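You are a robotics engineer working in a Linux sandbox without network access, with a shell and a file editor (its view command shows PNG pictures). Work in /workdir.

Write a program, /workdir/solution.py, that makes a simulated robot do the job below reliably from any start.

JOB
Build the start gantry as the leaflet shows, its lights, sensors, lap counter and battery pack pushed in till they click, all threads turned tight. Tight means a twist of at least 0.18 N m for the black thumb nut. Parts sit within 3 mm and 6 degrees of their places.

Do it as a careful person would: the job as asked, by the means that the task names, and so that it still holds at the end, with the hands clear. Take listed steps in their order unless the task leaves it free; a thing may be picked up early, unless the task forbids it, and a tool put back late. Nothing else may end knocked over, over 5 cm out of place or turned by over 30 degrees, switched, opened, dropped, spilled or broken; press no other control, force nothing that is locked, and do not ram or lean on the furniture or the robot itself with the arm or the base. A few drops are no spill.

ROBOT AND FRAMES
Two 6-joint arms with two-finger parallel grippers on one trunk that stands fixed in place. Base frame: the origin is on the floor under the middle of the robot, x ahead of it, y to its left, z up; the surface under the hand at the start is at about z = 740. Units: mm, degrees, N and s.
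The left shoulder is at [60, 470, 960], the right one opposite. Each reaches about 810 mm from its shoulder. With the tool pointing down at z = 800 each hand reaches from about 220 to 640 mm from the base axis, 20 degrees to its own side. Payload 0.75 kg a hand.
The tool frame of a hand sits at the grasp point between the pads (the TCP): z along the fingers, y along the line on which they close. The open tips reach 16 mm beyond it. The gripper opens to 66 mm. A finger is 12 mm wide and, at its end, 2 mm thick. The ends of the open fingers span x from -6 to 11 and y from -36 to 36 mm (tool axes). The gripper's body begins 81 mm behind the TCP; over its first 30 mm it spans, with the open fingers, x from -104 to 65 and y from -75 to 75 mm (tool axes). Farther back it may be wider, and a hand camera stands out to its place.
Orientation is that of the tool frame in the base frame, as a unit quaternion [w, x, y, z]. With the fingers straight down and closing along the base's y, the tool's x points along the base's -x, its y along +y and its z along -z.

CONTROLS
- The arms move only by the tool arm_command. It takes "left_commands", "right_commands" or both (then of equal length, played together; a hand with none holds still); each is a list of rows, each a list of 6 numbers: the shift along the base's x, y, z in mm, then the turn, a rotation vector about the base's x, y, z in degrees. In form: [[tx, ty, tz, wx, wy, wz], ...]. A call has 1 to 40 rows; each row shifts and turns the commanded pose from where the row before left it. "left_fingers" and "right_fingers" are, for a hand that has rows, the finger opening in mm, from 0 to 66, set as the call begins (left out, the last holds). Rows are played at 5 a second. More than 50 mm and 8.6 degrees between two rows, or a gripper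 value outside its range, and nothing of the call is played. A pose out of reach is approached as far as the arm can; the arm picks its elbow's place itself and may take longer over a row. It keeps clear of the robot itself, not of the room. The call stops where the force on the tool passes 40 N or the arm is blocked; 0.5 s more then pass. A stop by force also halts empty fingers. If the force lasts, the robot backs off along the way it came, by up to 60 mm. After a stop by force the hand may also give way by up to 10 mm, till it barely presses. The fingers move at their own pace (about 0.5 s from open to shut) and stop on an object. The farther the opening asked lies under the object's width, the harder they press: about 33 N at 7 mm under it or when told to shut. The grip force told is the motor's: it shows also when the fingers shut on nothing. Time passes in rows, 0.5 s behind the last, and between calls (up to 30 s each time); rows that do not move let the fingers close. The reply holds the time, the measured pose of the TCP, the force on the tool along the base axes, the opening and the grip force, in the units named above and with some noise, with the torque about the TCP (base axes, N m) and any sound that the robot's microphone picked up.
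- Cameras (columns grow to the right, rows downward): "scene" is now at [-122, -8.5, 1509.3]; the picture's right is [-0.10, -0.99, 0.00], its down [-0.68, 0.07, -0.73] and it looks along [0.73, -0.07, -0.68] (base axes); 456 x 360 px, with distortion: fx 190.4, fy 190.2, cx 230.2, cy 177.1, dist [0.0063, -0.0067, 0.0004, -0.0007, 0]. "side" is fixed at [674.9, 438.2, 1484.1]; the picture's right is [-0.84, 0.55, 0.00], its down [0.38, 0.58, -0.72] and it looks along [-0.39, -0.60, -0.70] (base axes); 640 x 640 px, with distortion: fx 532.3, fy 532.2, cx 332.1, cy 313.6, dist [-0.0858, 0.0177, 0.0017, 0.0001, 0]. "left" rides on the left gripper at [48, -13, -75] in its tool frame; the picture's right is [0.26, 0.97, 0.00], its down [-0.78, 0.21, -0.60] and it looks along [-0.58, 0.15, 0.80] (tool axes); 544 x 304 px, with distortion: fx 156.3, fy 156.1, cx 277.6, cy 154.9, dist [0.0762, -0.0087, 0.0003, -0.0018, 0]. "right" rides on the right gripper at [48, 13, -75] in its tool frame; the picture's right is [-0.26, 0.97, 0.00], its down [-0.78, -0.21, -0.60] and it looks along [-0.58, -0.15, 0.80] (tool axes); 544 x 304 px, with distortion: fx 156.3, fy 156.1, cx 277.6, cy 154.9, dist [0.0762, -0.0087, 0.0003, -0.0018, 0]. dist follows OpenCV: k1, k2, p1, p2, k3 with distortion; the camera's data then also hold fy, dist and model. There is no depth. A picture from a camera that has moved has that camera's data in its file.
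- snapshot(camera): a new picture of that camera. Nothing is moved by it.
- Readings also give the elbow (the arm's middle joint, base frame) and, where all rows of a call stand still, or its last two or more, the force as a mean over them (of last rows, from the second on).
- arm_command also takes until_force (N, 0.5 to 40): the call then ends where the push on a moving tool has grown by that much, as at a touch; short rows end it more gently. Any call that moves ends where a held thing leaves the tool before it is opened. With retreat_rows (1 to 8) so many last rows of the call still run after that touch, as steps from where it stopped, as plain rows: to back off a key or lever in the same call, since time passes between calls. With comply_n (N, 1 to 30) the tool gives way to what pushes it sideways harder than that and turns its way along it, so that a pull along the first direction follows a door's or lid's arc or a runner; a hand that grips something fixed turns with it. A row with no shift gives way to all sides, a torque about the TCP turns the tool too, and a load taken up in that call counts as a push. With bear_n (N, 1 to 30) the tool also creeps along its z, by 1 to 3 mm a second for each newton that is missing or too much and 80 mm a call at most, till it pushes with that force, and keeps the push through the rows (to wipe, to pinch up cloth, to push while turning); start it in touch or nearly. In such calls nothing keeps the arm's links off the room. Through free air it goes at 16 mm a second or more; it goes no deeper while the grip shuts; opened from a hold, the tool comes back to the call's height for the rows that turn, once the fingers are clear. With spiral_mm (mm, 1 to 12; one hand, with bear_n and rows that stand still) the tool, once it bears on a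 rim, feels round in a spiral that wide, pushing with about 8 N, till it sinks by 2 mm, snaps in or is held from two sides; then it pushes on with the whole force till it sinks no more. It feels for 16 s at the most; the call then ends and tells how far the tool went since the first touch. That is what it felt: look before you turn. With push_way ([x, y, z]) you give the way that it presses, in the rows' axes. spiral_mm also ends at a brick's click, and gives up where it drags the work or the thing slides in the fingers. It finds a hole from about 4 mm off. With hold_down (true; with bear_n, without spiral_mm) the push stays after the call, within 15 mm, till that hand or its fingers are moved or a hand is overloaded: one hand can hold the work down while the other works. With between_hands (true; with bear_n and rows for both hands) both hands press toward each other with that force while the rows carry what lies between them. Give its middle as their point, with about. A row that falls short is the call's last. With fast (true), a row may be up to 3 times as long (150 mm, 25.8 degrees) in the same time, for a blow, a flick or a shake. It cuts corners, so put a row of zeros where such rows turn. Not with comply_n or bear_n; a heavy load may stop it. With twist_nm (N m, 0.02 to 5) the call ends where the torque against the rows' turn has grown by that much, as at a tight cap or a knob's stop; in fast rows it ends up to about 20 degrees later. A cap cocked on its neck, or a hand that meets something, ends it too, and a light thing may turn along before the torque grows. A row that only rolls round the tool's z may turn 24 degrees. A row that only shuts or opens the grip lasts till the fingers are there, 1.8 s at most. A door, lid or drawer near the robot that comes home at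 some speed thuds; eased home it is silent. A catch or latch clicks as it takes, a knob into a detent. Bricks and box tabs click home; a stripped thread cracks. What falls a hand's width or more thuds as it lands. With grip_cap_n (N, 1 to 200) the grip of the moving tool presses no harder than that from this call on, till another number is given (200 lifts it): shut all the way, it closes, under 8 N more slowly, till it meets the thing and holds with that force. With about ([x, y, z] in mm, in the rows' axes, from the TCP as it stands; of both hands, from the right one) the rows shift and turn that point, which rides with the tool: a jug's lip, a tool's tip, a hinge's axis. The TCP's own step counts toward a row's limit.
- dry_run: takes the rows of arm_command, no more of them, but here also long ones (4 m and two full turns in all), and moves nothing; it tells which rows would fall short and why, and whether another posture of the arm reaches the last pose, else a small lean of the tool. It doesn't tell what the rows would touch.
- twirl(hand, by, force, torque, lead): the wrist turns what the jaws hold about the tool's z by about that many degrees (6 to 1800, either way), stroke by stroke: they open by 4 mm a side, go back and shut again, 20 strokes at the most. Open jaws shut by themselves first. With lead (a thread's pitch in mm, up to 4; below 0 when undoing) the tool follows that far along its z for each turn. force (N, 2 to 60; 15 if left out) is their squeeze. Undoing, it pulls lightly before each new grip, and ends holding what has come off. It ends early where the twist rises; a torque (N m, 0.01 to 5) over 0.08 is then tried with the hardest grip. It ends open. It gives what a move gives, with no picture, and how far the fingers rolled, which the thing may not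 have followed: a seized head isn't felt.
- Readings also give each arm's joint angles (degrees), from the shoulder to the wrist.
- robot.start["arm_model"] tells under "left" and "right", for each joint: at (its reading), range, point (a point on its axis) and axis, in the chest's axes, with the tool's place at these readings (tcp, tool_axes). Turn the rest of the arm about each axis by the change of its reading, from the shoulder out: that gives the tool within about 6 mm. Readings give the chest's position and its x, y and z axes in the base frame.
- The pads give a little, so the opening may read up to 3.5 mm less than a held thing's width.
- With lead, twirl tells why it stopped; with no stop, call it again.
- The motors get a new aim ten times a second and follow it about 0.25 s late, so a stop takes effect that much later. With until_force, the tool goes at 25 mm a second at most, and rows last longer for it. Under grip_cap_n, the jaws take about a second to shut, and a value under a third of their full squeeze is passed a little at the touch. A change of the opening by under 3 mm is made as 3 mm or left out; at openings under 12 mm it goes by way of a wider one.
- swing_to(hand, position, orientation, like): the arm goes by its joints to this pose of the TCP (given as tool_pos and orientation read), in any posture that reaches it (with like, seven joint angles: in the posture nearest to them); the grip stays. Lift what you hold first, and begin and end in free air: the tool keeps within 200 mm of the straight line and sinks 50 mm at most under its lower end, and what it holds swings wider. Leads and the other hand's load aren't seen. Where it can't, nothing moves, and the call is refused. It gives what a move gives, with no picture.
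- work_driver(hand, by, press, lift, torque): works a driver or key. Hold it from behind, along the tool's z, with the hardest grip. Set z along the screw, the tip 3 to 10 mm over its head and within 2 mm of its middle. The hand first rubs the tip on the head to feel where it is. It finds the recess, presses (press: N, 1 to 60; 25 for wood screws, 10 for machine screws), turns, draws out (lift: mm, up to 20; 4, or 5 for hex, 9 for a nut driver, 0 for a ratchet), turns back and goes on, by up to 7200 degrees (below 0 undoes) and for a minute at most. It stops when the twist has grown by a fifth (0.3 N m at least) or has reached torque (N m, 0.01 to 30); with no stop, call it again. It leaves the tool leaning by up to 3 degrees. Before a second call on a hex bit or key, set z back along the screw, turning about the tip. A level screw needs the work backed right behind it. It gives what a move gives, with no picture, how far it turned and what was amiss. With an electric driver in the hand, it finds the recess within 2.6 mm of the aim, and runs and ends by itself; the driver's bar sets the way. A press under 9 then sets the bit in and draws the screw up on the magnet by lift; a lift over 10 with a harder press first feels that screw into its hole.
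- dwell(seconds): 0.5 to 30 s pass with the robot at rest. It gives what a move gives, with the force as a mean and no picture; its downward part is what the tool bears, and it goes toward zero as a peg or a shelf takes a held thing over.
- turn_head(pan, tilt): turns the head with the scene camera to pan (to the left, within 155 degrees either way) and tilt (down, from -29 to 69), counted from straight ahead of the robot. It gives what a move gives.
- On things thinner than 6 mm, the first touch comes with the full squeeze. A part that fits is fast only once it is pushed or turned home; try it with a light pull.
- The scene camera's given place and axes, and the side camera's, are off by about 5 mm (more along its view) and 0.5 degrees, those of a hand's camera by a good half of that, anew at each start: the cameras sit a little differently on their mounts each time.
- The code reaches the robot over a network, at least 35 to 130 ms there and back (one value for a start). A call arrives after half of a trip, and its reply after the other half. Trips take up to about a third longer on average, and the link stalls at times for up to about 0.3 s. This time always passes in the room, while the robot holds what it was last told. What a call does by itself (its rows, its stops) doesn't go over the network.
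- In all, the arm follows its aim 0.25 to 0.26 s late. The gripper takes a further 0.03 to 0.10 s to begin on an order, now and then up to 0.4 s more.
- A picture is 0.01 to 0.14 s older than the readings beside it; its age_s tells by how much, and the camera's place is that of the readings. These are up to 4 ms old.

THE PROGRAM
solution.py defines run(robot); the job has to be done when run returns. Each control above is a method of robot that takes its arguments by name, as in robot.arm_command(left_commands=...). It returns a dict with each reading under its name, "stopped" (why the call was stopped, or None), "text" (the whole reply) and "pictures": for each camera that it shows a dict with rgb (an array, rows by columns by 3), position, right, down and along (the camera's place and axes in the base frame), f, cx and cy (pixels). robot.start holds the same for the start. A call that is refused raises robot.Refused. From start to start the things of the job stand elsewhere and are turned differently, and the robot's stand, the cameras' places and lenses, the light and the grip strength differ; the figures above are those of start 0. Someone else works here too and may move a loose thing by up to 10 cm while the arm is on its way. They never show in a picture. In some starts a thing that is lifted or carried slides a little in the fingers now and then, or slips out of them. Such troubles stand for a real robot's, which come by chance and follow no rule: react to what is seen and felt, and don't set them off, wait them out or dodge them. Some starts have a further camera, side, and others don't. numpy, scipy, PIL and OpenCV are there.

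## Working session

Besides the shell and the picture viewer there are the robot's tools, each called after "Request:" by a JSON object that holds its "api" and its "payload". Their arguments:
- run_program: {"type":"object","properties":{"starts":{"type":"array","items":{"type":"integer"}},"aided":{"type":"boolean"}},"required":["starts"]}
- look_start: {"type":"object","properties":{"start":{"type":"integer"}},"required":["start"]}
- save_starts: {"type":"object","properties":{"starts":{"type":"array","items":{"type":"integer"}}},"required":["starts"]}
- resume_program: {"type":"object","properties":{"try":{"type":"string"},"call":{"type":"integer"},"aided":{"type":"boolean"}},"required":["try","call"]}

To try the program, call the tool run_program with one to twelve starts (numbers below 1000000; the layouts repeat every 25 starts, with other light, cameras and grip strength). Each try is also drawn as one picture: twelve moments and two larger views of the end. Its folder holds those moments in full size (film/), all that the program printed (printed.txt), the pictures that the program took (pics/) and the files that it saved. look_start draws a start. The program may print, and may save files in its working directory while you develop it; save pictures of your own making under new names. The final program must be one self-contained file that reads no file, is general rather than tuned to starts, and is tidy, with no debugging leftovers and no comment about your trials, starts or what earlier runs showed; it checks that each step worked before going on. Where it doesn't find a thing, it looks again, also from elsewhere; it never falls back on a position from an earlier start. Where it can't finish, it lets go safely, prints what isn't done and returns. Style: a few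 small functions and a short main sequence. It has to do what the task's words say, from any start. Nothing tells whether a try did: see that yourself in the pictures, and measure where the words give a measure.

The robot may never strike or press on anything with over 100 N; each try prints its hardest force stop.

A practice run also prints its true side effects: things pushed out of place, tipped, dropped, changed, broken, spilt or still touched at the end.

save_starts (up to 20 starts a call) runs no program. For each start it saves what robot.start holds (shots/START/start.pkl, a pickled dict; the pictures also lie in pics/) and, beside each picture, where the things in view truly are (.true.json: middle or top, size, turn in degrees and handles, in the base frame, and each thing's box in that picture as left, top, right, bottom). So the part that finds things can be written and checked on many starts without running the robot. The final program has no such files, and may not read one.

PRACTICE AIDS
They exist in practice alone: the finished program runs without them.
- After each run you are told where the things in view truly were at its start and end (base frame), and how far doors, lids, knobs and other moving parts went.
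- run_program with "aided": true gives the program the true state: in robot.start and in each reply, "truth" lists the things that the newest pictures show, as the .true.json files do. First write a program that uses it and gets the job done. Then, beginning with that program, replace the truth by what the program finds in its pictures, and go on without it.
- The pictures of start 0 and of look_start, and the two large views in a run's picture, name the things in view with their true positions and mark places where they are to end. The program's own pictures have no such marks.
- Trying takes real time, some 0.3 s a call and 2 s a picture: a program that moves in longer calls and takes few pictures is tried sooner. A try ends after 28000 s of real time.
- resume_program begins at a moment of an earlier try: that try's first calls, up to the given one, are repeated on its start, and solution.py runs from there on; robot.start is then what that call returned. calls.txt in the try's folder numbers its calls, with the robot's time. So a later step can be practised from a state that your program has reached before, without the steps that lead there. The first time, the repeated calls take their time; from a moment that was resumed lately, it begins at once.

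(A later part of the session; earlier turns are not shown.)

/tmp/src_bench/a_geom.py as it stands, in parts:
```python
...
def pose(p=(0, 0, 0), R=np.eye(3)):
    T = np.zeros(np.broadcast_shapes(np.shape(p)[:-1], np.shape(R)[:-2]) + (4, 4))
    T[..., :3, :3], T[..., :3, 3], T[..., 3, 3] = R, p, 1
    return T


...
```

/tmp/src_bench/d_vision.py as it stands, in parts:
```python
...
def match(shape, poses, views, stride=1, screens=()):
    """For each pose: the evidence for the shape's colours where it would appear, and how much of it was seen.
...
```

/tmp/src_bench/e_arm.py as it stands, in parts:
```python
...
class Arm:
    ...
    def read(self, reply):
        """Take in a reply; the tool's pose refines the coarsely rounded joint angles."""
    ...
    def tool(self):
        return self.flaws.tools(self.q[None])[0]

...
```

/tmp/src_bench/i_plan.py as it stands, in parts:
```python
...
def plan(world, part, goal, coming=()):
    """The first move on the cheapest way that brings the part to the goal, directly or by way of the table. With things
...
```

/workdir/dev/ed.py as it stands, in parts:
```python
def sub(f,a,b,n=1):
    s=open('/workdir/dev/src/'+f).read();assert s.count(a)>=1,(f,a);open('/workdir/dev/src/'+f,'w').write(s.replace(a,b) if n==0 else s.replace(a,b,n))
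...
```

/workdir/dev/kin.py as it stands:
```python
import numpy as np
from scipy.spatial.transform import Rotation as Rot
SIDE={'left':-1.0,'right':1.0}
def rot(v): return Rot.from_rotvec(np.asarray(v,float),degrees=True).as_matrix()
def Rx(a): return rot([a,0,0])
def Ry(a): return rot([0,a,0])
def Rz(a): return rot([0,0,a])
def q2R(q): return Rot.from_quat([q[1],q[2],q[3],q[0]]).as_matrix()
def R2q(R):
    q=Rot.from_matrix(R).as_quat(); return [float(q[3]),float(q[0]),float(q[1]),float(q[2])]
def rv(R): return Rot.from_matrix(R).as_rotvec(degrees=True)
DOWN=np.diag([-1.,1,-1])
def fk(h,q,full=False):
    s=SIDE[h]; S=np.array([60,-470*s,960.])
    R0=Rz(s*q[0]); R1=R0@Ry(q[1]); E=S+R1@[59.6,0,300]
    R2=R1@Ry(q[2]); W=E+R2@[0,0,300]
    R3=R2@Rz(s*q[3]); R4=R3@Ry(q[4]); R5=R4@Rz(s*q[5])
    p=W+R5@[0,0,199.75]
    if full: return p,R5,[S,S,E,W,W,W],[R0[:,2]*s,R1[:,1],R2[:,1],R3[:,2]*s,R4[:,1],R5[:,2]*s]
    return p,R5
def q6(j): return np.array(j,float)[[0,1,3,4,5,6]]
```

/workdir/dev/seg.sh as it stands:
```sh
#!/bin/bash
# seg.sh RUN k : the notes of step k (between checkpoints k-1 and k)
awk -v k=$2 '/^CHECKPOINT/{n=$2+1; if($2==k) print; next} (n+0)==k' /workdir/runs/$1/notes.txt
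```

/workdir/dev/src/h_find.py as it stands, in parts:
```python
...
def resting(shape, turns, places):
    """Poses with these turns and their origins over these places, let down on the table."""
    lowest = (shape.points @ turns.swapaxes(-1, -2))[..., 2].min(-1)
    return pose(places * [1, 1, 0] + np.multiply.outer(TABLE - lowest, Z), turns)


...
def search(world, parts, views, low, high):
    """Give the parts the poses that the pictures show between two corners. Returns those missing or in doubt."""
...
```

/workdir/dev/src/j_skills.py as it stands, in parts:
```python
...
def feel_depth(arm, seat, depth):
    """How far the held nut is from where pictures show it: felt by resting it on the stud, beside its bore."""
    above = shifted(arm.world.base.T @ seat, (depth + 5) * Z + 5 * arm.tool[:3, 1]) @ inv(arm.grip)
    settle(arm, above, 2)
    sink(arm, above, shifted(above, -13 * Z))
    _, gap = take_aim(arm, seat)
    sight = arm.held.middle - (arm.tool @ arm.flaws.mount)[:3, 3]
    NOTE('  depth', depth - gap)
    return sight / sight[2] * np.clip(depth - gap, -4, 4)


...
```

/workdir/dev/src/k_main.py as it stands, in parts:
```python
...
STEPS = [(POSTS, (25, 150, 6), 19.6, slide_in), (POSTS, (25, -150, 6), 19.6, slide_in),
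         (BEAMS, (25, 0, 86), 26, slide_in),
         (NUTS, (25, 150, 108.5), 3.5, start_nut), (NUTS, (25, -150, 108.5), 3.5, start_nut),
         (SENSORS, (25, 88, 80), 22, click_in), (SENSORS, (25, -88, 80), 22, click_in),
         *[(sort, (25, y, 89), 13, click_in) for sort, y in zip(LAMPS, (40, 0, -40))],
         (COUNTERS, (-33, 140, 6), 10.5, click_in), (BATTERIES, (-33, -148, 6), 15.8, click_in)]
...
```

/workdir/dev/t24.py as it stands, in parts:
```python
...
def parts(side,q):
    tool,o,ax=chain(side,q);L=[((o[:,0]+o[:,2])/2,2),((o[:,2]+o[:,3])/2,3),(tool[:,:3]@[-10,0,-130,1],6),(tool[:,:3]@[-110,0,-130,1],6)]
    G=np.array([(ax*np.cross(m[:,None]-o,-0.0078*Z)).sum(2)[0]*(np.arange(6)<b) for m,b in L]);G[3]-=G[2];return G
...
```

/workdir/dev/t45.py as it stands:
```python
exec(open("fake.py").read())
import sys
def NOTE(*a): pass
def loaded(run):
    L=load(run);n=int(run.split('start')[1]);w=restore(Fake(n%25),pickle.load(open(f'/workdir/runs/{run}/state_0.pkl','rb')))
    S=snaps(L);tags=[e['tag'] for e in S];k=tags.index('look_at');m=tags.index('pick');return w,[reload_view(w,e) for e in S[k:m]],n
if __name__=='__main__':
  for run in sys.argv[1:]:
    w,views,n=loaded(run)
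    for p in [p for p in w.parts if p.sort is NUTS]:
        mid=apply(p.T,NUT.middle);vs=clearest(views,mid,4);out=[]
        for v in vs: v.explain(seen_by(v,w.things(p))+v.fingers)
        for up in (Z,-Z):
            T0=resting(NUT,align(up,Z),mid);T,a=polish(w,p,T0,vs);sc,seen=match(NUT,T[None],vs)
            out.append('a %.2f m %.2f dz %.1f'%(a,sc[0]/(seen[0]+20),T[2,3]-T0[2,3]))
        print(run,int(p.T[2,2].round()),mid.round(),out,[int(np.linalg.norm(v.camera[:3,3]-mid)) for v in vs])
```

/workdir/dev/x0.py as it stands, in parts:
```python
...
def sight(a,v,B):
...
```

```bash
cd /workdir/runs; grep -h -B1 "^  depth" 02[6-9]_*/notes.txt 03[0-4]_*/notes.txt | grep -v "^--" | paste - - | awk '{print $2,$3,$NF}' | tr -d '[],' | awk '{printf "%.1f:%s  ", sqrt($1*$1+$2*$2),$3}'; echo; /workdir/dev/seg.sh 034_start316 5 | cut -c1-170 | sed -n 150,200p; grep -h "TROUBLE" -B3 034_*/notes.txt | cut -c1-140 | grep -E "pick|miss|width|TROUBLE|aim|down"
```

```text
4.8:1.87  3.4:0.56  5.4:0.48  2.8:1.01  7.0:-0.43  2.6:1.37  4.5:1.38  6.3:0.33  5.0:0.92  5.6:-15.73  3.6:0.42  5.5:-0.11  4.5:1.69  5.8:-0.39  3.2:2.06  6.0:2.35  2.2:0.55  6.3:0.49  3.5:0.91  5.1:-1.04  3.4:1.16  5.5:0.62  3.0:0.78  6.3:0.55  5.7:0.09  5.7:-0.73  4.4:0.17  5.4:0.58  4.3:1.03  5.3:0.16  4.3:1.74  6.0:0.70  4.1:0.02  6.5:0.38  3.1:1.35  5.5:0.78  3.0:1.41  5.0:0.20  4.2:0.50  5.4:0.53  4.2:0.86  4.9:-0.06  3.1:0.56  6.6:-1.62  4.2:1.02  4.0:0.45  4.3:0.56  5.9:1.90  3.1:2.25  7.7:4.02  2.5:0.71  5.1:0.90  3.1:0.57  5.6:0.60  4.4:0.97  4.0:0.61  3.2:6.23  5.9:-0.10  2.7:4.95  5.2:1.13  3.5:0.29  6.3:1.11  2.1:1.27  5.8:1.70  3.6:1.73  5.9:-0.17  4.7:0.31  5.1:1.41  6.6:-16.22  14.1:-16.56  4.2:7.19  4.7:5.28  5.1:8.26  5.7:1.41  5.1:1.07  6.2:0.19  2.4:1.01  5.6:1.24  3.4:0.12  5.3:-0.30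  3.9:1.14  5.1:0.92  6.0:0.64  3.7:1.54  4.7:-0.16  3.4:0.48  7.0:-2.83  3.3:0.68  5.7:0.19  2.1:0.87  5.5:1.42  3.8:-0.00  6.0:-0.09  3.9:0.60  5.0:0.85  1.7:0.73  4.6:1.07  0.9:4.50  3.5:0.19  6.9:0.89  3.9:0.13  6.1:2.75  2.7:1.22  4.6:0.72  5.0:-0.53  5.8:0.34  3.6:0.03  5.3:1.04  3.7:0.37  7.6:0.04  1.9:0.31  5.2:0.37  3.4:0.33  
 # 86 call 585 t 1194.70
  grip [0.8, 0.74] [-0.2, -0.0, 0.3, -0.0, -2.1, 0.0]
  gantry 0.91 [-1.2, 0.3, 1.6, -0.2, -0.6, -0.2]
    then 0.92 [0.2, 0.0, -0.0, 0.0, 0.0, 0.1]
  aim [-1.3, 0.1, 5.3] 5.59 [-0.3, 2.1, 0.1] [1.5, 0.7, 3.0]
    settle [0.1, 0.1, 1.1, 0.0, -0.1, -0.2]
  probe [0.9, 0.0, 2.7, 0.1, -0.3, 0.1] [2.1, 0.7, 7.0]
  wiggled [1.9, 0.3, 2.6, 0.3, -0.5, 0.1] [-2.9, -2.6, 6.4]
 # 87 call 590 t 1205.80
  grip [0.6, 0.5] [-0.3, -0.1, 0.4, -0.0, -0.4, 0.0]
  gantry 0.91 [1.1, -0.0, 1.9, -0.3, -0.0, -0.1]
    then 0.93 [0.6, 0.1, -0.1, 0.0, -0.0, 0.3]
  aim [-0.2, 0.3, -1.2] -1.09 [0.3, -0.6, -0.2] [-3.3, -2.3, 4.6]
  first stroke 38
      || stopped in row 5 (right hand): the torque grew by the amount asked; the commanded pose is now the measured one
  stopped 0 -0.01 24.20 [3.4, 1.6, 1.8]
tighten right 0.00 38
 # 88 call 599 t 1218.30
  gantry 0.94 [-2.4, -0.1, 1.6, -0.2, -0.8, -0.4]
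    then 0.96 [0.1, 0.1, -0.1, 0.0, 0.0, 0.1]
  left 0.72 [-0.6, -0.0, 3.3, 0.1, 0.4, -0.0]
 # 89 call 601 t 1220.20
  gantry 0.93 [-0.1, -0.1, 1.6, -0.3, -0.8, -0.1]
    then 0.96 [0.1, 0.1, -0.1, 0.0, 0.0, 0.1]
    settle [0.2, 1.1, 0.2, 0.2, 0.0, -0.1]
  turned 0 0.04 24.60 [-4.8, -3.0, 1.5] [-0.2, -0.5, -0.6, -0.1, 0.2, 0.4]
  turned 4 0.03 24.50 [-4.6, -3.2, 1.8] [0.3, 0.1, -0.5, -0.1, 0.3, 0.3]
  turned 8 0.06 24.50 [-6.2, -3.9, -1.3] [-0.1, 0.2, -0.3, -0.0, 0.2, 0.3]
  turned 12 0.05 24.50 [-3.3, -1.9, 0.4] [0.0, 0.2, -0.5, -0.0, 0.3, 0.2]
  turned 16 0.01 24.50 [1.3, 0.2, -3.0] [-0.1, -0.1, -0.6, 0.1, 0.2, 0.2]
  turned 20 0.02 24.50 [6.3, 4.6, 2.4] [0.4, 0.1, -0.6, 0.1, -0.0, 0.1]
  turned 24 -0.03 24.50 [10.2, 6.4, -2.8] [0.1, -0.1, -0.9, 0.1, 0.0, 0.1]
  turned 28 0.03 24.50 [8.6, 6.3, -2.5] [0.5, -0.1, -0.9, -0.1, 0.2, 0.6]
  turned 32 0.03 24.50 [5.1, 3.3, -4.4] [-0.2, -0.5, -0.8, 0.0, 0.0, 0.3]
  turned 36 -0.01 24.50 [10.1, 5.5, -2.7] [-0.1, -0.3, -1.2, 0.1, 0.0, 0.5]
 # 90 call 617 t 1251.30
  gantry 0.94 [0.2, -0.0, 1.2, -0.2, -0.8, -0.1]
    then 0.92 [0.1, 0.1, -0.1, 0.0, 0.0, 0.1]
    settle [-0.7, -0.8, -1.0, 0.0, 0.1, 0.0]
  turned 0 0.10 24.20 [-6.5, -3.6, -0.7] [0.6, -0.0, 0.7, 0.2, -0.1, 0.3]
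  turned 4 0.08 24.20 [-7.7, -5.5, 3.7] [0.9, -0.6, 0.4, 0.1, -0.0, 0.6]
  turned 8 0.06 24.20 [-6.0, -4.4, 1.7] [0.5, -0.8, 0.5, 0.0, 0.2, 0.5]
  turned 12 0.06 24.20 [-8.6, -5.5, 1.7] [0.3, -0.9, 0.4, -0.1, 0.2, 0.4]
  turned 16 0.09 24.20 [-5.8, -4.8, -3.2] [0.0, -0.6, 0.6, -0.0, 0.2, 0.5]
  turned 20 0.03 24.20 [3.2, 2.3, 0.3] [-0.1, -0.5, 0.4, 0.0, 0.2, 0.2]
  turned 24 0.05 24.20 [7.4, 5.8, -1.0] [-0.1, -0.5, 0.2, 0.2, 0.2, 0.2]
  turned 28 0.02 24.20 [9.1, 5.1, -1.8] [-0.5, -0.1, -0.1, 0.2, 0.1, 0.3]
  turned 32 0.03 24.20 [8.7, 6.1, -1.4] [-0.5, 0.0, -0.1, 0.3, -0.1, 0.4]
  turned 36 -0.00 24.20 [6.0, 3.4, -3.4] [-0.3, 0.4, -0.0, 0.2, -0.1, 0.5]
 # 91 call 633 t 1283.00
  gantry 0.94 [-0.4, 0.0, 1.2, -0.2, -0.7, 0.0]
pick lap counter left lean 0.10 0.13 -0.20 [-1.6, 4.0, -0.2, -0.1, -0.1, 8.8]
** TROUBLE the lap counter is not where it was 
** TROUBLE the thumb nut does not go in 
pick lane sensor right lean 15.00 0.00 -0.49 [0.3, -1.1, 1.5, 0.0, -0.1, -1.0]
** TROUBLE the lane sensor is not where it was 
pick lap counter left lean 0.10 0.16 -0.18 [-2.7, 3.5, -0.1, 0.1, 0.1, 0.2]
** TROUBLE the lap counter is not where it was 
pick thumb nut left lean 15.00 0.00 -0.48 [0.0, 0.0, -0.5, 0.0, 0.0, -0.0]
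** TROUBLE the thumb nut is not where it was 
pick green light right lean 33.99 0.11 -0.09 [0.4, -0.8, 0.0, 0.0, 0.0, -0.8]
** TROUBLE the green light is not where it was 
pick lap counter left lean 0.11 0.17 -0.19 [1.7, 3.4, -0.1, -0.1, -0.0, -0.8]
** TROUBLE the lap counter is not where it was 
pick thumb nut right lean 14.99 0.12 -0.36 [0.2, -0.4, 0.0, -0.0, -0.0, 0.1]
** TROUBLE the thumb nut is not where it was 
pick yellow light right lean 19.05 0.12 0.05 [-2.6, 1.8, -0.3, 0.0, -0.0, -2.9]
** TROUBLE the yellow light is not where it was 
pick battery pack right lean 44.71 0.80 0.65 [-0.7, -1.5, -0.0, -0.0, -0.4, -0.1]
** TROUBLE the battery pack is not where it was 
```

```bash
cd /workdir/dev; cat src/d_vision.py src/b_shapes.py; free -m; cat fake.py | head -60
```

```text
# ---------------------------------------------------------------- pictures and fitting

GAMMA = 1.35


def greenness(rgb):
    return np.log(np.maximum(rgb, 1)) @ [-0.75, 1, -0.25]


class View:
    """A picture with its lens and the pose of its camera."""

    def __init__(self, picture, camera=None):
        self.rgb = np.asarray(picture['rgb'], np.float32)
        self.focal = np.array([picture['f'], picture.get('fy', picture['f'])])
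        self.centre = np.array([picture['cx'], picture['cy']])
        self.lens = np.array(picture.get('dist', np.zeros(5)), float)
        axes = np.column_stack([picture['right'], picture['down'], picture['along']])
        self.camera = pose(picture['position'], Rotation.from_matrix(axes).as_matrix()) if camera is None else camera
        self.size = np.array(self.rgb.shape[1::-1])

    def pixels(self, points):
        """Pixels of points given in the camera's frame."""
        depth = np.maximum(points[..., 2], 1e-3)
        x, y = points[..., 0] / depth, points[..., 1] / depth
        k1, k2, p1, p2, k3 = self.lens
        r2 = np.minimum(x * x + y * y, 5.0)
        gain = 1 + r2 * (k1 + r2 * (k2 + r2 * k3))
        bent = [x * gain + 2 * p1 * x * y + p2 * (r2 + 2 * np.minimum(x * x, 5)),
                y * gain + 2 * p2 * x * y + p1 * (r2 + 2 * np.minimum(y * y, 5))]
        return np.where(points[..., 2:] > 1, np.stack(bent, -1) * self.focal + self.centre, -1e4)

    def project(self, points):
        return self.pixels(apply(inv(self.camera), points))

    def rays(self, pixels):
        """Unit rays through pixels, in the camera's frame."""
        goal = (np.asarray(pixels, float) - self.centre) / self.focal
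        flat = goal.copy()
        for _ in range(8):
            ahead = np.concatenate([flat, np.ones_like(flat[..., :1])], -1)
            flat += 0.85 * (goal - (self.pixels(10 * ahead) - self.centre) / self.focal)
        return unit(np.concatenate([flat, np.ones_like(flat[..., :1])], -1))

    def inside(self, pixels, margin=2):
        return ((pixels >= margin) & (pixels <= self.size - 1 - margin)).all(-1)

    def sample(self, pixels, image=None):
        grid = pixels.astype(np.float32)
        return cv2.remap(self.rgb if image is None else image, grid[..., 0], grid[..., 1], cv2.INTER_CUBIC,
                         borderMode=cv2.BORDER_REPLICATE)

    def balance(self, table, usual=None):
        """Take out the colour cast, so that the points `table` have the table's colour, and class the pixels.

        `usual` is how the table looks to this camera; where that is not known yet, the greenest points tell it.
        """
        pixels = self.project(table)
        seen = self.sample(pixels[self.inside(pixels)][None])[0]
        seen = seen[seen[:, 1] > 60]
        tone = np.percentile(greenness(seen), 85) if usual is None else greenness(usual)
        seen = seen[np.abs(greenness(seen) - tone) < 0.1]
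        self.table = np.median(seen, 0) if len(seen) > 30 or usual is None else usual
        self.rgb *= (PALETTE[CODE['table']] / self.table).astype(np.float32)
        hue, saturation, brightness = cv2.split(cv2.cvtColor(cv2.GaussianBlur(self.rgb, (0, 0), 0.6), cv2.COLOR_RGB2HSV))

        def within(values, low, high, softness):
            return np.clip(np.minimum(values - low, high - values) / softness + 0.5, 0, 1)

        pale, richness = within(saturation, -1, 0.135, 0.04), saturation * np.maximum(brightness / 170, 1)
        self.likeness = np.array([200 * np.maximum(within(wrap(hue - middle), -width, width, 6), pale)
                                  * within(richness if rich[1] > 1 else saturation, *rich, 0.08)
                                  * within(brightness, *bright, 24) - 100
                                  for _, middle, width, rich, bright in COLOURS.values()], np.int8)
        self.likeness[CODE['mirror']] = np.maximum(np.minimum(self.likeness[CODE['table']], 0), self.likeness[CODE['steel']]) // 3
        self.likeness[CODE['coal']] = np.minimum(self.likeness[CODE['coal']], 200 * within(saturation * brightness, -9, 14, 5) - 100)
        backdrop = self.likeness[[CODE['table'], CODE['wood']]].max(0).clip(0) * (brightness > 60)
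        self.likeness[CODE['red']:] = np.maximum(self.likeness[CODE['red']:], -25 - 0.75 * backdrop)
        self.explain([])

    def explain(self, things):
        """Rate each pixel for each colour from -100 to 100; with 0 where known things hide it or account for it."""
        self.evidence = self.likeness.copy()
        for shape, T in things:
            masks = {}
            for solid in shape.solids:
                pixels = self.pixels(apply(T, solid.points))
                if (pixels > -1e4).all():
                    mask = masks.setdefault(solid.colour, np.zeros(self.rgb.shape[:2], np.uint8))
                    cv2.fillConvexPoly(mask, cv2.convexHull(pixels.round().astype(np.int32)), 1)
            for colour, mask in masks.items():
                mask = cv2.dilate(mask, np.ones((3, 3), np.uint8))
                if colour == CODE['plate']:
                    mask &= self.likeness[colour] > -50
                for image in self.evidence[:CODE['red']] if colour < CODE['red'] else self.evidence[colour:colour + 1]:
                    image[(mask > 0) & (image > 0)] = 0
                if colour == CODE['hand']:
                    self.evidence[:, mask > 0] = 0


def seen_by(view, things):
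    """The things as they look to the camera, with their poses in its frame."""
    def looks(shape, T):
        return next((lying for side, lying in LYING_POSTS if shape is POST and T[2, :3] @ side > 0.71), shape)

    return [(looks(shape, T), inv(view.camera) @ T) for shape, T in things]


def match(shape, poses, views, stride=1, screens=()):
    """For each pose: the evidence for the shape's colours where it would appear, and how much of it was seen.

    What lies behind the things `screens` is left out.
    """
    score, seen = np.zeros((2, len(poses)))
    for view in views:
        T = (inv(view.camera) @ poses).astype(np.float32)
        points = apply(T, np.float32(shape.dots[::stride]))
        facing = -np.einsum('nmk,nmk->nm', np.float32(shape.normals[::stride]) @ T[:, :3, :3].swapaxes(1, 2), points)
        n, m = np.nonzero(facing > 0)
        points = points[n, m]
        pixels = view.pixels(points)
        areas = stride * shape.dot_area * view.focal[0] ** 2 * facing[n, m] / np.linalg.norm(points, axis=1) ** 3
        u, v = np.clip(pixels + 0.5, 0, view.size - 1).astype(int).T
        colours = shape.colours[stride * m]
        if shape is POST:
            colours[(colours == CODE['mirror']) & ((poses[n, 2, :3] * shape.normals[stride * m]).sum(1) > 0.71)] = CODE['steel']
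        values = 0.01 * view.evidence[colours, v, u] * view.inside(pixels, 0)
        if screens:
            values *= cast(seen_by(view, screens), unit(points))[0] > np.linalg.norm(points, axis=1) - 3
        score += np.bincount(n, areas * values, len(poses))
        seen += np.bincount(n, areas * np.abs(values), len(poses))
    return score, seen


def climb(shape, poses, views, spread, rounds=9, brood=24):
    """Improve each pose by random steps about the shape's middle, of shrinking size. Returns the best first."""
    centre, rng = pose(shape.middle), np.random.default_rng(0)
    poses = poses @ centre
    for size in np.geomspace(1, 0.15, rounds):
        steps = rng.normal(size=(len(poses), brood, 6)) * size * np.asarray(spread)
        steps[:, 0] = 0
        trials = nudged(np.repeat(poses, brood, 0), steps.reshape(-1, 6))
        scores = match(shape, trials @ inv(centre), views)[0].reshape(-1, brood)
        poses = trials.reshape(-1, brood, 4, 4)[np.arange(len(poses)), scores.argmax(1)]
    return poses[np.argsort(-scores.max(1))] @ inv(centre)


def cast(things, rays):
    """For camera rays and (shape, pose in the camera's frame) pairs: depth, thing, solid and colour hit first."""
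    depth = np.full(len(rays), np.inf)
    hit = np.tile([-1, -1, CODE['table']], (len(rays), 1))
    for i, (shape, T) in enumerate(things):
        origin, local = inv(T)[:3, 3], rays @ T[:3, :3]

        def passing(body, among):
            offset = body.middle - origin
            return among[offset @ offset - (local[among] @ offset) ** 2 < body.radius ** 2]

        near = passing(shape, np.arange(len(rays)))
        for j, solid in enumerate(shape.solids if len(near) else []):
            index = passing(solid, near)
            t = solid.entry(origin, local[index])
            nearer = t < depth[index]
            depth[index[nearer]], hit[index[nearer]] = t[nearer], (i, j, solid.colour)
    return depth, hit[:, 0], hit[:, 1], hit[:, 2]


def outline(view, things, which, spacing):
    """Visible points on the colour edges of things[which]: model points, pixels, normals and pairs of colours."""
    shape, T = things[which]
    a, b, n, m = shape.edges.transpose(1, 0, 2)
    sight = inv(T)[:3, 3] - a
    front, other = (n * sight).sum(1) > 0, (m * sight).sum(1) > 0
    sharp = ((n * m).sum(1) < 0.6) | (n == m).all(1)
    shown = (front != other) | (front & sharp)
    a, b, owner = a[shown], b[shown], shape.owner[shown]
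    ends = apply(T, a), apply(T, b)
    length = np.linalg.norm(unit(ends[0]) - unit(ends[1]), axis=1) * view.focal[0]
    marks = np.arange(spacing / 2, length.sum(), spacing)
    i = np.searchsorted(np.cumsum(length), marks)
    points = b[i] + (a - b)[i] * ((np.cumsum(length)[i] - marks) / length[i])[:, None]
    seen = apply(T, points)
    pixels = view.pixels(seen)
    normals = unit(view.pixels(apply(T, points + 0.05 * unit(b - a)[i])) - pixels) @ [[0, 1], [-1, 0]]
    good = view.inside(pixels, 3)
    points, seen, pixels, normals, owner = points[good], seen[good], pixels[good], normals[good], owner[i][good]
    sides = [cast(things, view.rays(pixels + s * normals)) for s in (-1.0, 1.0)]
    own = [(thing == which) & (solid == owner) for _, thing, solid, _ in sides]
    hidden = [~o & (s[0] < np.linalg.norm(seen, axis=1) - 3) & ((s[1] != which) | (s[3] == CODE['hand']))
              for o, s in zip(own, sides)]
    colours = PALETTE[np.column_stack([side[3] for side in sides])]
    good = (own[0] != own[1]) & ~hidden[0] & ~hidden[1] & (np.linalg.norm(colours[:, 1] - colours[:, 0], axis=1) > 40)
    return points[good], pixels[good], normals[good], colours[good]


def tint(rgb):
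    return rgb / np.maximum(rgb.sum(-1, keepdims=True), 90)


def find_edges(view, pixels, normals, colours, reach):
    """Along each normal, the three places most like the step between the colours, and how like it they are."""
    s = np.arange(-reach - 1.0, reach + 1.01, 0.5)
    lines = pixels[:, None] + s[:, None] * normals[:, None]
    aside = 0.7 * normals[:, None, ::-1] * [1, -1]
    profile = (view.sample(lines - aside) + view.sample(lines) + view.sample(lines + aside)) / 3
    mean = np.maximum(profile.mean(1, keepdims=True), 25)
    profile = mean * (np.maximum(profile, 0) / mean) ** GAMMA / GAMMA
    steps, change = np.diff(colours, axis=1), profile[:, 2:] - profile[:, :-2]
    tones, shift = np.diff(tint(colours), axis=1), tint(profile[:, 2:]) - tint(profile[:, :-2])
    contrast = np.linalg.norm(tones, axis=2)
    tinted = (unit(shift) * unit(tones)).sum(2) * np.minimum(np.linalg.norm(shift, axis=2) / (0.15 * contrast + 1e-9), 1)
    likeness = np.maximum((unit(change) * unit(steps)).sum(2), tinted * (contrast > 0.13))
    rise = np.linalg.norm(change, axis=2) * likeness
    strength = np.minimum(rise / (0.2 * np.linalg.norm(steps, axis=2)), 1 + rise / 300) * np.maximum(likeness, 0) ** 3
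    before, here, after = rise[:, :-2], rise[:, 1:-1], rise[:, 2:]
    strength = np.where((here >= before) & (here > after) & (here > 5), strength[:, 1:-1], 0)
    places = s[2:-2] + 0.25 * (before - after) / np.minimum(before - 2 * here + after, -1e-6)
    best = np.argsort(-strength, axis=1)[:, :3]
    return np.take_along_axis(places, best, 1), np.take_along_axis(strength, best, 1)


def fit_edges(views, arrange, fitted, spread, reaches=(6, 3, 2), spacing=2.5, noise=0.7):
    """Find the parameters x (prior: 0 +- spread) for which the things' edges lie on the pictures' edges.

    arrange(x) gives, for each view, (shape, pose in the camera's frame) pairs; `fitted` says which are traced.
    Returns x, its covariance, and for each traced thing the number of edge points and the share that agree.
    """
    spread = np.asarray(spread, float)
    x, information = np.zeros(len(spread)), np.diag(spread ** -2.0)
    counts = np.zeros((len(fitted), 2))
    for reach in reaches:
        scenes, data = arrange(x), []
        for v, view in enumerate(views):
            for k, which in enumerate(fitted):
                points, pixels, normals, colours = outline(view, scenes[v], which, spacing)
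                if len(points):
                    data.append((v, k, points, pixels, normals, *find_edges(view, pixels, normals, colours, reach)))
        if not data:
            break

        def offsets(x):
            scenes = arrange(x)
            return np.concatenate([((views[v].pixels(apply(scenes[v][fitted[k]][1], points)) - pixels) * normals).sum(1)
                                   for v, k, points, pixels, normals, *_ in data])

        places, strengths = (np.vstack([d[i] for d in data]) for i in (5, 6))
        start, origin = x.copy(), offsets(x)
        J = np.column_stack([(offsets(x + 0.01 * s * e) - origin) / (0.01 * s) for s, e in zip(spread, np.eye(len(x)))])
        for width in np.r_[np.geomspace(reach, 0.7, 8), 0.7, 0.7]:
            misses = places - (origin + J @ (x - start))[:, None]
            weights = strengths / (1 + (misses / width) ** 2) ** 2
            best = np.arange(len(misses)), weights.argmax(1)
            miss, weight = misses[best], weights[best] / noise ** 2
            information = J.T @ (J * weight[:, None]) + np.diag(spread ** -2.0)
            x = x + np.linalg.solve(information, J.T @ (weight * miss) - x / spread ** 2)
        agree = (np.abs(miss) < 0.9) & (strengths[best] > 0.25)
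        owner = np.concatenate([np.full(len(d[2]), d[1]) for d in data])
        counts = np.array([[(owner == k).sum(), agree[owner == k].sum() / max((owner == k).sum(), 1)]
                           for k in range(len(fitted))])
    return x, np.linalg.inv(information), counts


# ---------------------------------------------------------------- shapes
# Every thing is a list of convex solids of one colour each.

# name: typical red, green and blue; hue and its tolerance; the ranges of saturation and of brightness
COLOURS = dict(table=((118, 148, 118), 120, 40, (0.11, 0.42), (45, 400)),
               mirror=((105, 125, 105), 0, 200, (-1, 2), (-99, 400)),
               plate=((82, 82, 82), 0, 200, (-1, 0.17), (50, 135)),
               white=((215, 213, 195), 20, 200, (-1, 0.17), (140, 400)),
               steel=((165, 160, 145), 45, 55, (-1, 0.3), (75, 400)),
               black=((32, 32, 32), 0, 200, (-1, 0.45), (-99, 72)),
               coal=((40, 42, 41), 0, 200, (-1, 2), (-99, 130)),
               pit=((35, 32, 28), 0, 200, (-1, 2), (-99, 85)),
               hand=((25, 25, 22), 0, 200, (-1, 2), (-99, 50)),
               red=((165, 42, 33), 2, 12, (0.45, 2), (35, 400)),
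               orange=((205, 110, 40), 23, 8, (0.64, 2), (50, 400)),
               wood=((150, 115, 68), 35, 10, (0.33, 0.7), (40, 400)),
               yellow=((200, 165, 35), 48, 10, (0.5, 2), (50, 400)),
               olive=((75, 88, 62), 85, 35, (0.15, 0.5), (30, 150)),
               green=((38, 135, 58), 133, 25, (0.46, 2), (30, 400)),
               blue=((42, 80, 150), 218, 22, (0.35, 2), (35, 400)),
               purple=((85, 42, 115), 275, 30, (0.28, 2), (25, 400)))
CODE = {name: i for i, name in enumerate(COLOURS)}
PALETTE = np.array([entry[0] for entry in COLOURS.values()], float)


class Solid:
    """A convex body. With `face` it is a print on a surface that looks that way."""

    def __init__(self, points, colour, face=None, traced=True):
        points = np.asarray(points, float)
        if face is not None:
            points = np.vstack([points, points - 0.02 * np.asarray(face)])
        hull = ConvexHull(points)
        planes = hull.equations
        self.points, self.colour, self.flat = points[hull.vertices], CODE[colour], face is not None
        self.planes = planes[np.unique(planes.round(4) + 0.0, axis=0, return_index=True)[1]]
        self.middle = (points.min(0) + points.max(0)) / 2
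        self.radius = np.linalg.norm(points - self.middle, axis=1).max()
        self.half, self.round = points.max(0) - self.middle, len(points) > 40
        self.facets = np.concatenate([points[hull.simplices], planes[:, None, :3]], 1)
        self.edges = []
        for i, neighbours in enumerate(hull.neighbors if traced else []):
            for k, j in enumerate(neighbours):
                n, m = planes[i, :3], planes[j, :3]
                if i < j and n @ m < 0.9999 and (face is None or max(n @ face, m @ face) > 0.99):
                    ends = points[np.delete(hull.simplices[i], k)]
                    self.edges.append(np.vstack([ends, n, m] if face is None else [ends, face, face]))

    def height(self, points):
        """About how far points lie outside the solid."""
        return (points @ self.planes[:, :3].T + self.planes[:, 3]).max(-1)

    def distance(self, points):
        """How far points lie outside the box or the upright cylinder round the solid."""
        offsets = np.abs(points - self.middle)
        if self.round:
            offsets[:, :2] = np.hypot(offsets[:, :1], offsets[:, 1:2]) * [1, 0] - [0, 1e3]
        offsets -= self.half
        return np.linalg.norm(np.maximum(offsets, 0), axis=1) + np.minimum(offsets.max(1), 0)

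    def entry(self, origin, rays):
        """How far each unit ray goes till it enters the solid."""
        slope = rays @ self.planes[:, :3].T
        t = -(self.planes[:, :3] @ origin + self.planes[:, 3]) / np.where(slope == 0, 1e-12, slope)
        first, last = np.where(slope < 0, t, 0).max(1), np.where(slope >= 0, t, np.inf).min(1)
        return np.where((first <= last) & (last > 0), first, np.inf)


class Shape:
    def __init__(self, *solids, dots=500):
        self.solids = solids
        self.edges = np.array([e for s in solids for e in s.edges]).reshape(-1, 4, 3)
        self.owner = np.array([i for i, s in enumerate(solids) for _ in s.edges], int)
        self.points = np.vstack([s.points for s in solids])
        self.middle = (self.points.min(0) + self.points.max(0)) / 2
        self.radius = np.linalg.norm(self.points - self.middle, axis=1).max()
        self.scatter(dots)

    def scatter(self, count):
        """Spread dots evenly over the outer surface, each with its normal and colour."""
        a, b, c, normals = np.vstack([s.facets for s in self.solids]).transpose(1, 0, 2)
        owners = np.array([i for i, s in enumerate(self.solids) for _ in s.facets])
        areas = np.linalg.norm(np.cross(b - a, c - a), axis=1) / 2
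        self.dot_area, k = areas.sum() / count, np.arange(count) + 0.5
        i = np.searchsorted(np.cumsum(areas), k * self.dot_area)
        u, v = np.sqrt((np.cumsum(areas)[i] - k * self.dot_area) / areas[i])[:, None], (k * 0.618034 % 1)[:, None]
        dots = a[i] + u * ((b - a)[i] + v * (c - b)[i])
        lifted = dots + np.multiply.outer([0.05, 0.1, 0.15, 0.2], normals[i]) - 0.01 * normals[i]
        bare = np.all([(s.height(lifted) > 0).all(0) | (owners[i] == j) for j, s in enumerate(self.solids)], 0)
        self.dots, self.normals = dots[bare], normals[i][bare]
        self.colours = np.array([s.colour for s in self.solids])[owners[i][bare]]


def box(xs, ys, zs, colour, **options):
    return Solid([(x, y, z) for x in np.atleast_1d(xs) for y in np.atleast_1d(ys) for z in np.atleast_1d(zs)],
                 colour, **options)


def bevelled(xs, ys, zs, bevel, colour):
    corners = grid(xs, ys, zs).reshape(-1, 3)
    return Solid(np.vstack([corners - bevel * np.sign(corners - corners.mean(0)) * (1 - axis) for axis in (X, Y, Z)]), colour)


def lathe(profile, colour, x=0.0, y=0.0, **options):
    turns = np.radians(np.arange(7.5, 360, 15))
    return Solid([(x + 1.005 * r * np.cos(a), y + 1.005 * r * np.sin(a), z) for r, z in profile for a in turns],
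                 colour, **options)


def span(middle, width):
    return middle - width / 2, middle + width / 2
               total        used        free      shared  buff/cache   available
Mem:            3984         397        3529          13         314        3587
Swap:              0           0           0
exec(open("lib.py").read())
exec(open('z0.py').read().replace("open('notes.txt','w',buffering=1)","__import__('sys').stdout"))
class Fake:
    class Refused(Exception): pass
    def __init__(s,n=1): s.start=pickle.load(open(f'/workdir/shots/{n}/start.pkl','rb'));s.n=s.t=0
    def turn_head(s,**k): pass
    def snapshot(s,camera): s.pic=s.start['pictures'][camera];return s.start
import util
def reload_view(w,e):
    for a,s in zip(w.arms,e['state']['arms']): a.q=s[4]
    a=w.arms[e['cam']=='right'];a.q=e['q'];a.width=e['width']
    class R:
        def dwell(s,**k): pass
        def snapshot(s,camera): return dict(pictures={camera:e['pic']})
    r,rd=a.robot,a.read;a.robot=R();a.read=lambda x:0;v=_look(a);a.robot=r;del a.read;return v
def surveyed(run):
    L=load(run);n=int(run.split('start')[1]);w=restore(Fake(n%25),pickle.load(open(f'/workdir/runs/{run}/state_survey.pkl','rb')));w.room=w.room[:3]
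    S=snaps(L);k=[e['tag'] for e in S].index('look_at');return w,[reload_view(w,e) for e in S[k:]],n
def truths(run):
    import re
    txt=open(f'/workdir/runs/{run}/printed.txt').read()
    return util.truth(int(run.split('start')[1]))
```

```bash
cd /workdir/dev; cat lib.py; ls t7*.py t6*.py; cat bench.sh; cat $(grep -o "[a-z0-9]*\.py" bench.sh | head -1)
```

```text
import glob as _g
for _f in sorted(_g.glob('/workdir/dev/src/[a-k]_*.py')): exec(compile(open(_f).read(),_f,'exec'))
import pickle
from util import load,snaps,mont,ortho,q6
import kin
np.set_printoptions(precision=2,suppress=True,linewidth=170)
def draw(view,things,fitted,k=3,boxx=None,spacing=1.5):
    im=cv2.resize(np.clip(view.rgb,0,255).astype(np.uint8),None,fx=k,fy=k,interpolation=cv2.INTER_CUBIC)
    for w in fitted:
        _,px,_,_=outline(view,things,w,spacing)
        for u,v in (px+0.5)*k-0.5: cv2.circle(im,(int(round(u*8)),int(round(v*8))),6,(255,0,255),-1,cv2.LINE_AA,3)
    if boxx is not None:
        x0,y0,x1,y1=[int(max(0,b)*k) for b in boxx]; im=im[y0:y1,x0:x1]
    return im
def toolpose(r,h): return pose(r[h+'_tool_pos'],kin.q2R(r[h+'_orientation']))
t6.py
t60.py
t61.py
t62.py
t63.py
t64.py
t65.py
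t66.py
t67.py
t68.py
t69.py
t7.py
t70.py
t71.py
t72.py
t73.py
t74.py
t75.py
t76.py
t77.py
cd /workdir/runs; A=($(ls -d $@)); cd ../dev; h=$((${#A[@]}/2))
(python bench.py ${A[@]:0:$h} > /tmp/a.txt 2>&1 & python bench.py ${A[@]:$h} > /tmp/b.txt 2>&1; wait); cat /tmp/a.txt /tmp/b.txt
"""bench.py RUN... : finds all parts again from a run's first pictures"""
exec(open("t45.py").read().split("if __name__")[0])
NAMES={'gantry beam':'beam','gantry post':'post','black thumb nut':'thumb nut','red start light':'red light','yellow start light':'yellow light','green start light':'green light'}
_locate=locate;F=[]
def locate(w,p,place,views):
    r=_locate(w,p,place,views);F.append((p.sort,r,R[0]));return r
R=[None]
def NOTE(*a):
    if a[0]=='    locate': R[0]=a[-1]
for run in sys.argv[1:]:
    if run.startswith('019'): w,V,n=surveyed(run);place_fixtures(w,V)
    else: w,V,n=loaded(run)
    t=time.process_time();F.clear();low,high=w.bounds-[[45],[0]]
    d=search(w,w.parts,V,low,high);tr=util.truth(n%25);b=[x for x in tr if x['name']=='start line base'][0]['centre'];M=pose([b[0],b[1],740])@inv(w.base.T);out=[]
    for sort in SORTS:
        C=[x for x in tr if NAMES.get(x['name'],x['name'])==sort.name];s=sort.name[:3]+':'
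        for _,(q,T,sure),rv in [f for f in F if f[0] is sort]:
            if T is None: continue
            es=[np.linalg.norm(x['centre']-apply(M@T,sort.shape.middle)) for x in C] or [0];e=min(es);used=any(p.T is T for p in w.parts)
            if used:
                s+=' %.2f'%q+'' +('' if sure else '?')+('/%.2f'%rv.max() if len(rv) and rv.max()>q-0.15 else '')+('!!%.0f'%e if e>3.5 else '')
                if C and abs(angle(T[:3,2],Z)-C[int(np.argmin(es))]['tilt'])>4: s+='!!tilt%.0f(%d)'%(angle(T[:3,2],Z),C[int(np.argmin(es))]['tilt'])
                if sort in(COUNTERS,BATTERIES) and T[2,:3]@sort.rests[0][0]<0.9: s+=' x'+str(T[:3,0].round(1))
            elif q>0.4: s+=' [%.2f%s]'%(q,' ok!' if e<10 else '')
        out.append(s+' MISSING'*sum(p.T is None and p.sort is sort for p in w.parts))
    print(run[4:],len(V),'cpu %.0f'%(time.process_time()-t),' '.join(out),flush=True)
```

```bash
cd /workdir/dev; cat > t79.py <<'EOF'
import sys,tracemalloc
exec(open("t45.py").read().split("if __name__")[0])
def NOTE(*a): pass
w,V,n=loaded(sys.argv[1])
low,high=w.bounds-[[45],[0]]
P={}
def wrapm(name):
    f=globals()[name]
    def g(*a,**k):
        c=tracemalloc.get_traced_memory()[0];tracemalloc.reset_peak();r=f(*a,**k);P[name]=max(P.get(name,0),(tracemalloc.get_traced_memory()[1]-c)>>20);return r
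    globals()[name]=g
for nm in('match','gatherings','fit_edges','guesses','crowding'): wrapm(nm)
tracemalloc.start();t=time.process_time()
d=search(w,w.parts,V,low,high);print(P,time.process_time()-t)
for p in w.parts[::3]:
    seat=next(pose(place) for sort,place,*_ in STEPS if sort is p.sort)
    plan(w,p,w.base.T@seat)
print(P)
EOF
python t79.py 034_start312
```

```text
{'gatherings': 10, 'guesses': 33, 'match': 84, 'crowding': 0, 'fit_edges': 1} 86.02212115
{'gatherings': 10, 'guesses': 33, 'match': 84, 'crowding': 7, 'fit_edges': 1}
```

```bash
cd /workdir/runs; ls -d 0[23]*_* | wc -l; grep -H "slipped" */notes.txt | cut -c1-140 | head -20; grep -l "thud" */notes.txt; echo; for r in 03[34]_*; do echo -n "$r: "; grep "^  grip" $r/notes.txt | tr -d '[],' | awk '{m=sqrt($4*$4+$6*$6); if (m>2.5|| $8>6 || $8<-6) printf "(%s %s %s) ",$4,$6,$8}'; echo; done
```

```text
86
033_start302/notes.txt:** TROUBLE the beam has slipped out of the fingers 
024_start139/notes.txt
032_start184/notes.txt
032_start185/notes.txt
032_start186/notes.txt
032_start188/notes.txt
032_start190/notes.txt
032_start192/notes.txt
032_start195/notes.txt
032_start196/notes.txt

033_start300: 
033_start301: 
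033_start302: (-1.6 2.4 0.4) (-0.8 2.6 0.1) (-2.7 1.6 1.7) (-1.8 2.7 -1.5) 
033_start303: (-1.6 2.8 0.4) (-0.7 3.2 1.1) (-1.3 3.4 -0.0) (1.4 2.8 -1.3) (-1.4 2.0 7.7) 
033_start304: (1.5 -4.0 -3.4) (-0.9 0.8 -9.8) 
033_start305: (-0.4 -0.5 -6.9) 
033_start306: 
033_start307: 
033_start308: (-1.1 3.6 2.6) (-0.1 -2.5 -1.0) (-3.6 2.0 1.5) (0.8 2.5 1.2) 
033_start309: (0.1 2.7 -0.0) (-0.0 2.8 3.0) (-1.3 2.2 -0.7) 
033_start310: (-2.4 2.8 0.4) 
033_start311: (-1.7 3.4 1.4) 
034_start312: 
034_start313: 
034_start314: 
034_start315: (-2.2 2.6 0.6) 
034_start316: (2.4 -1.6 -2.4) (-0.7 2.6 1.0) (-2.6 0.1 18.4) (3.0 -1.5 -8.5) 
034_start317: (-1.0 3.6 0.4) (0.3 -2.5 0.8) 
034_start318: (-0.7 2.6 0.8) 
034_start319: (-0.6 2.5 0.8) (-0.7 2.6 0.6) 
034_start320: (-2.4 1.5 1.0) 
034_start329: (2.2 -2.4 -0.6) 
034_start335: (-1.4 2.7 0.2) 
034_start336: (1.7 -2.1 0.8) 
```

```bash
cd /workdir/dev; cat > /tmp/e1.py <<'EOF'
exec(open('/workdir/dev/ed.py').read())
sub('d_vision.py','''    score, seen = np.zeros((2, len(poses)))
''','''    if len(poses) > 250:
        return np.hstack([match(shape, poses[i:i + 250], views, stride, screens) for i in range(0, len(poses), 250)])
    score, seen = np.zeros((2, len(poses)))
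''')
sub('h_find.py','''lowest = (shape.points @ turns.swapaxes(-1, -2))[..., 2].min(-1)''','''lowest = (turns[..., 2, :] @ shape.points.T).min(-1)''')
sub('j_skills.py','''(depth + 5) * Z + 5 * arm.tool[:3, 1])''','''(depth + 5) * Z + 6 * arm.tool[:3, 1])''')
sub('j_skills.py','''    return sight / sight[2] * np.clip(depth - gap, -4, 4)''','''    return sight / sight[2] * (depth - gap if abs(depth - gap) < 3.5 else 0)''')
EOF
python /tmp/e1.py; python t78.py 034_start312
```

```text
py VmHWM=10 RssAnon=3 RssFile=7
imports VmHWM=89 RssAnon=41 RssFile=47
lib VmHWM=98 RssAnon=48 RssFile=49
views 17 VmHWM=258 RssAnon=204 RssFile=54
search VmHWM=294 RssAnon=229 RssFile=55
traced peak 86
beam traced peak 55
red light traced peak 52
lane sensor traced peak 56
post traced peak 51
plan VmHWM=294 RssAnon=231 RssFile=55
```

```bash
cd /workdir/dev; cat > final.sh <<'EOF'
#!/bin/bash
cd /workdir/dev; cat src/[a-k]_*.py | grep -vE '^\s*(if [^:]*: )?NOTE\(' > /tmp/final.py; python -m py_compile /tmp/final.py && [ "$1" = install ] && cp /tmp/final.py ../solution.py
grep -c NOTE /tmp/final.py; wc -l /tmp/final.py
EOF
chmod +x final.sh; ./final.sh; awk 'length>120{print FILENAME":"FNR": "length}' /tmp/final.py | wc -l; awk 'length>120{print FNR": "$0}' /tmp/final.py; python -m pyflakes /tmp/final.py 2>&1 | head -3
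```

```text
0
1959 /tmp/final.py
43
181:     return Solid(np.vstack([corners - bevel * np.sign(corners - corners.mean(0)) * (1 - axis) for axis in (X, Y, Z)]), colour)
223:     return Shape(box(span(0, 22), span(0, 22), (0, 80), 'mirror'), box(span(0, 22), span(0, 22), 80.05, 'steel', face=Z),
244:     tip = [(-2.2, 0, 16.5), (-2.2, 1.2, 16.5), (8.1, 0, 16.5), (8.1, 1.2, 16.5), (19.1, 4.4, -35.5), (19.1, 21.2, -35.5),
246:     root = [(x, y, z) for x, z in [(19.1, -35.5), (23, -44.5), (28, -49.5), (30.5, -56), (28, -62), (-10, -62), (-10, -55)]
248:     return Shape(Solid(np.multiply(tip, [1, side, 1]), 'hand'), Solid(np.multiply(root, [1, side, 1]), 'hand', traced=False))
257: COUNTER = Shape(box(span(0, 8), span(0, 31), (0, 10), 'black'), bevelled(span(0, 18), span(0, 54), (10, 46), 0.75, 'orange'),
267: LEAFLET_FOOT = Shape(box(0, span(0, 420), (0, 110), 'white', face=-X), box(-0.1, (-190, -2), (14, 68), 'plate', face=-X),
290:              [((0, y, 10), rot(tilt * Y) @ X, 32, abs(y) / 25 + abs(tilt) / 8) for y in (-20, 0, 20) for tilt in (-12, 0, 12)])
294:                  [((0, 0, 24), Y, 26.5, 0), ((0, 0, 35), Y, 26.5, 0), ((0, 0, 33), X, 17.5, 0), ((0, 0, 24), Z, 48, 0.5)])
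299: POSTS = Sort('post', 2, POST, 'steel', 4, [(Z, 0), (X, 0)], [((0, 0, 64), Y, 22, 0), ((0, 0, 42), Y, 22, 4), ((0, 0, 16), Y, 22, 4)])
300: NUTS = Sort('thumb nut', 2, NUT, 'coal', 24, [(Z, 0), (-Z, 0), (X, 1), (rot(44 * Y) @ Z, NEVER)], [((0, 0, 9.5), Y, 26, 0)],
369:         hue, saturation, brightness = cv2.split(cv2.cvtColor(cv2.GaussianBlur(self.rgb, (0, 0), 0.6), cv2.COLOR_RGB2HSV))
379:         self.likeness[CODE['mirror']] = np.maximum(np.minimum(self.likeness[CODE['table']], 0), self.likeness[CODE['steel']]) // 3
380:         self.likeness[CODE['coal']] = np.minimum(self.likeness[CODE['coal']], 200 * within(saturation * brightness, -9, 14, 5) - 100)
432:             colours[(colours == CODE['mirror']) & ((poses[n, 2, :3] * shape.normals[stride * m]).sum(1) > 0.71)] = CODE['steel']
517:     tinted = (unit(shift) * unit(tones)).sum(2) * np.minimum(np.linalg.norm(shift, axis=2) / (0.15 * contrast + 1e-9), 1)
601:     M = (rot(np.outer(np.degrees(waist), Z)) @ rot(np.outer(np.degrees(lift + bend), Y))).transpose(0, 2, 1) @ T[:, :3, :3]
792:         return self.things(*skipped) + self.room + [(UNKNOWN, pose((TABLE + (106 if POSTS in missing else 45)) * Z))] * bool(missing)
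817:               *[lathe([(r, 800), (r, top)], 'black', 60, y) for y in (-470, 470) for r, top in [(100, 870), (65, 1000)]])
855:     """The cost of how near the arm (if laden, with its part) comes to the things and the robot itself at these angles."""
876:     return rot(np.multiply.outer(azimuth, Z)) @ rot(np.multiply.outer(lean, -Y)) @ DOWN @ rot(np.multiply.outer(roll, Z))
888:     """The tools moved up as steeply as fingers on both sides of a part allow; under the beam, back along the fingers."""
967:     cost = strain(q) + np.nan_to_num(np.abs(q - arm.q)).max(1) / 120 + ((np.degrees(np.arcsin(lines[:, 2])) - elevation) / 20) ** 2
974:     cost = cost[best] + 3 * risk(arm, q[best], 66, arm.world.obstacles(), 20) + 3 * ((hidden > 25) & (hidden < distance))
994:     _, labels, stats, _ = cv2.connectedComponentsWithStats(cv2.morphologyEx(np.uint8(mask), cv2.MORPH_OPEN, np.ones((3, 3))))
1006:     low, high = world.bounds = np.percentile(plane[patch_sizes((green > 1.17 * red) & (green > 1.1 * blue)) > 500], [0.2, 99.8], 0)
1011:         thing.T = climb(shape, poses[np.argsort(-match(shape, poses, [view])[0])[:3]], [view], [8, 8, 0, 0, 0, 2], 12)[0]
1012:     walls = box((high[0], 1500), (-1500, 1500), (0, 2000), 'white'), box((-500, 1500), (-1500, low[1]), (0, 2000), 'white')
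1013:     world.room = [(Shape(solid, dots=20), pose()) for solid in [*walls, box((0, 1500), (-1500, 1500), (0, TABLE), 'table')]]
1073:     targets = grid(np.arange(max(low[0], 200) + 70, high[0] - 100, 150), np.linspace(high[1] - 100, low[1] + 120, 6), TABLE)
1124:     votes = np.array([cv2.remap(view.evidence[sort.colour], at, None, cv2.INTER_NEAREST) for view, at in zip(views, pixels)])
1168:         motion, agreement = fit(world, [part], views, pose(middle), [3, 3, 3, sway, sway, 6] if free else [3, 3, 1, 0.6, 0.6, 6])
1176:     scores, seen = np.hstack([match(part.shape, T[None], views, 1, world.things(part) + [(part.shape, T)]) for T, _ in results])
1198:     """A few unlike poses, on the table or aloft, that put the part's colours where the pictures show them; the best first."""
1205:     return list(climb(sort.shape, np.array(starts), views, [4, 4, 4, 10, 10, 10] if aloft else [4, 4, 0, 0, 0, 8], 8, 16))
1340:                 cost[left] += strain(q) / 4 + risk(arm, np.nan_to_num(q), openings[left], things, 5) * (0.4 if height else 1)
1352:     spots = grid(np.arange(low[0] + 40, high[0] - 60, 12), np.arange(low[1] + 60, high[1] - 60, 12), TABLE + 5).reshape(-1, 3)
1360:             turns = rot(np.outer(np.arange(0, 360 / len(sort.spins) if abs(up[2]) == 1 else 360, 45) + 15 * (k % 3), Z)) @ align(up, Z)
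1396:     if coming or cost > first.min() + last.min() + REGRASP + 2 or min(first[grasp], last[grasp]) < last[grasp] > BLOCKED:
1454:     """Bring the tool to a pose from above, each joint with a run-up that makes its friction known, and trim off the miss."""
1639:     """Feel the held part's foot into the seat, which is that deep. Returns the tool's poses: now, and with the part home."""
1809:     grips = [inv(pose(9.5 * Z, aimed(0, lean)) @ pose(8 * Z - TIPS)) for lean in (0, 10, -10, 20, -20, 30, -30, 40, -40)]
1877:     """Make the next move that brings the handiest of the parts toward the seat. Returns the arm once it holds one, ready."""
python3.13: No module named pyflakes
```

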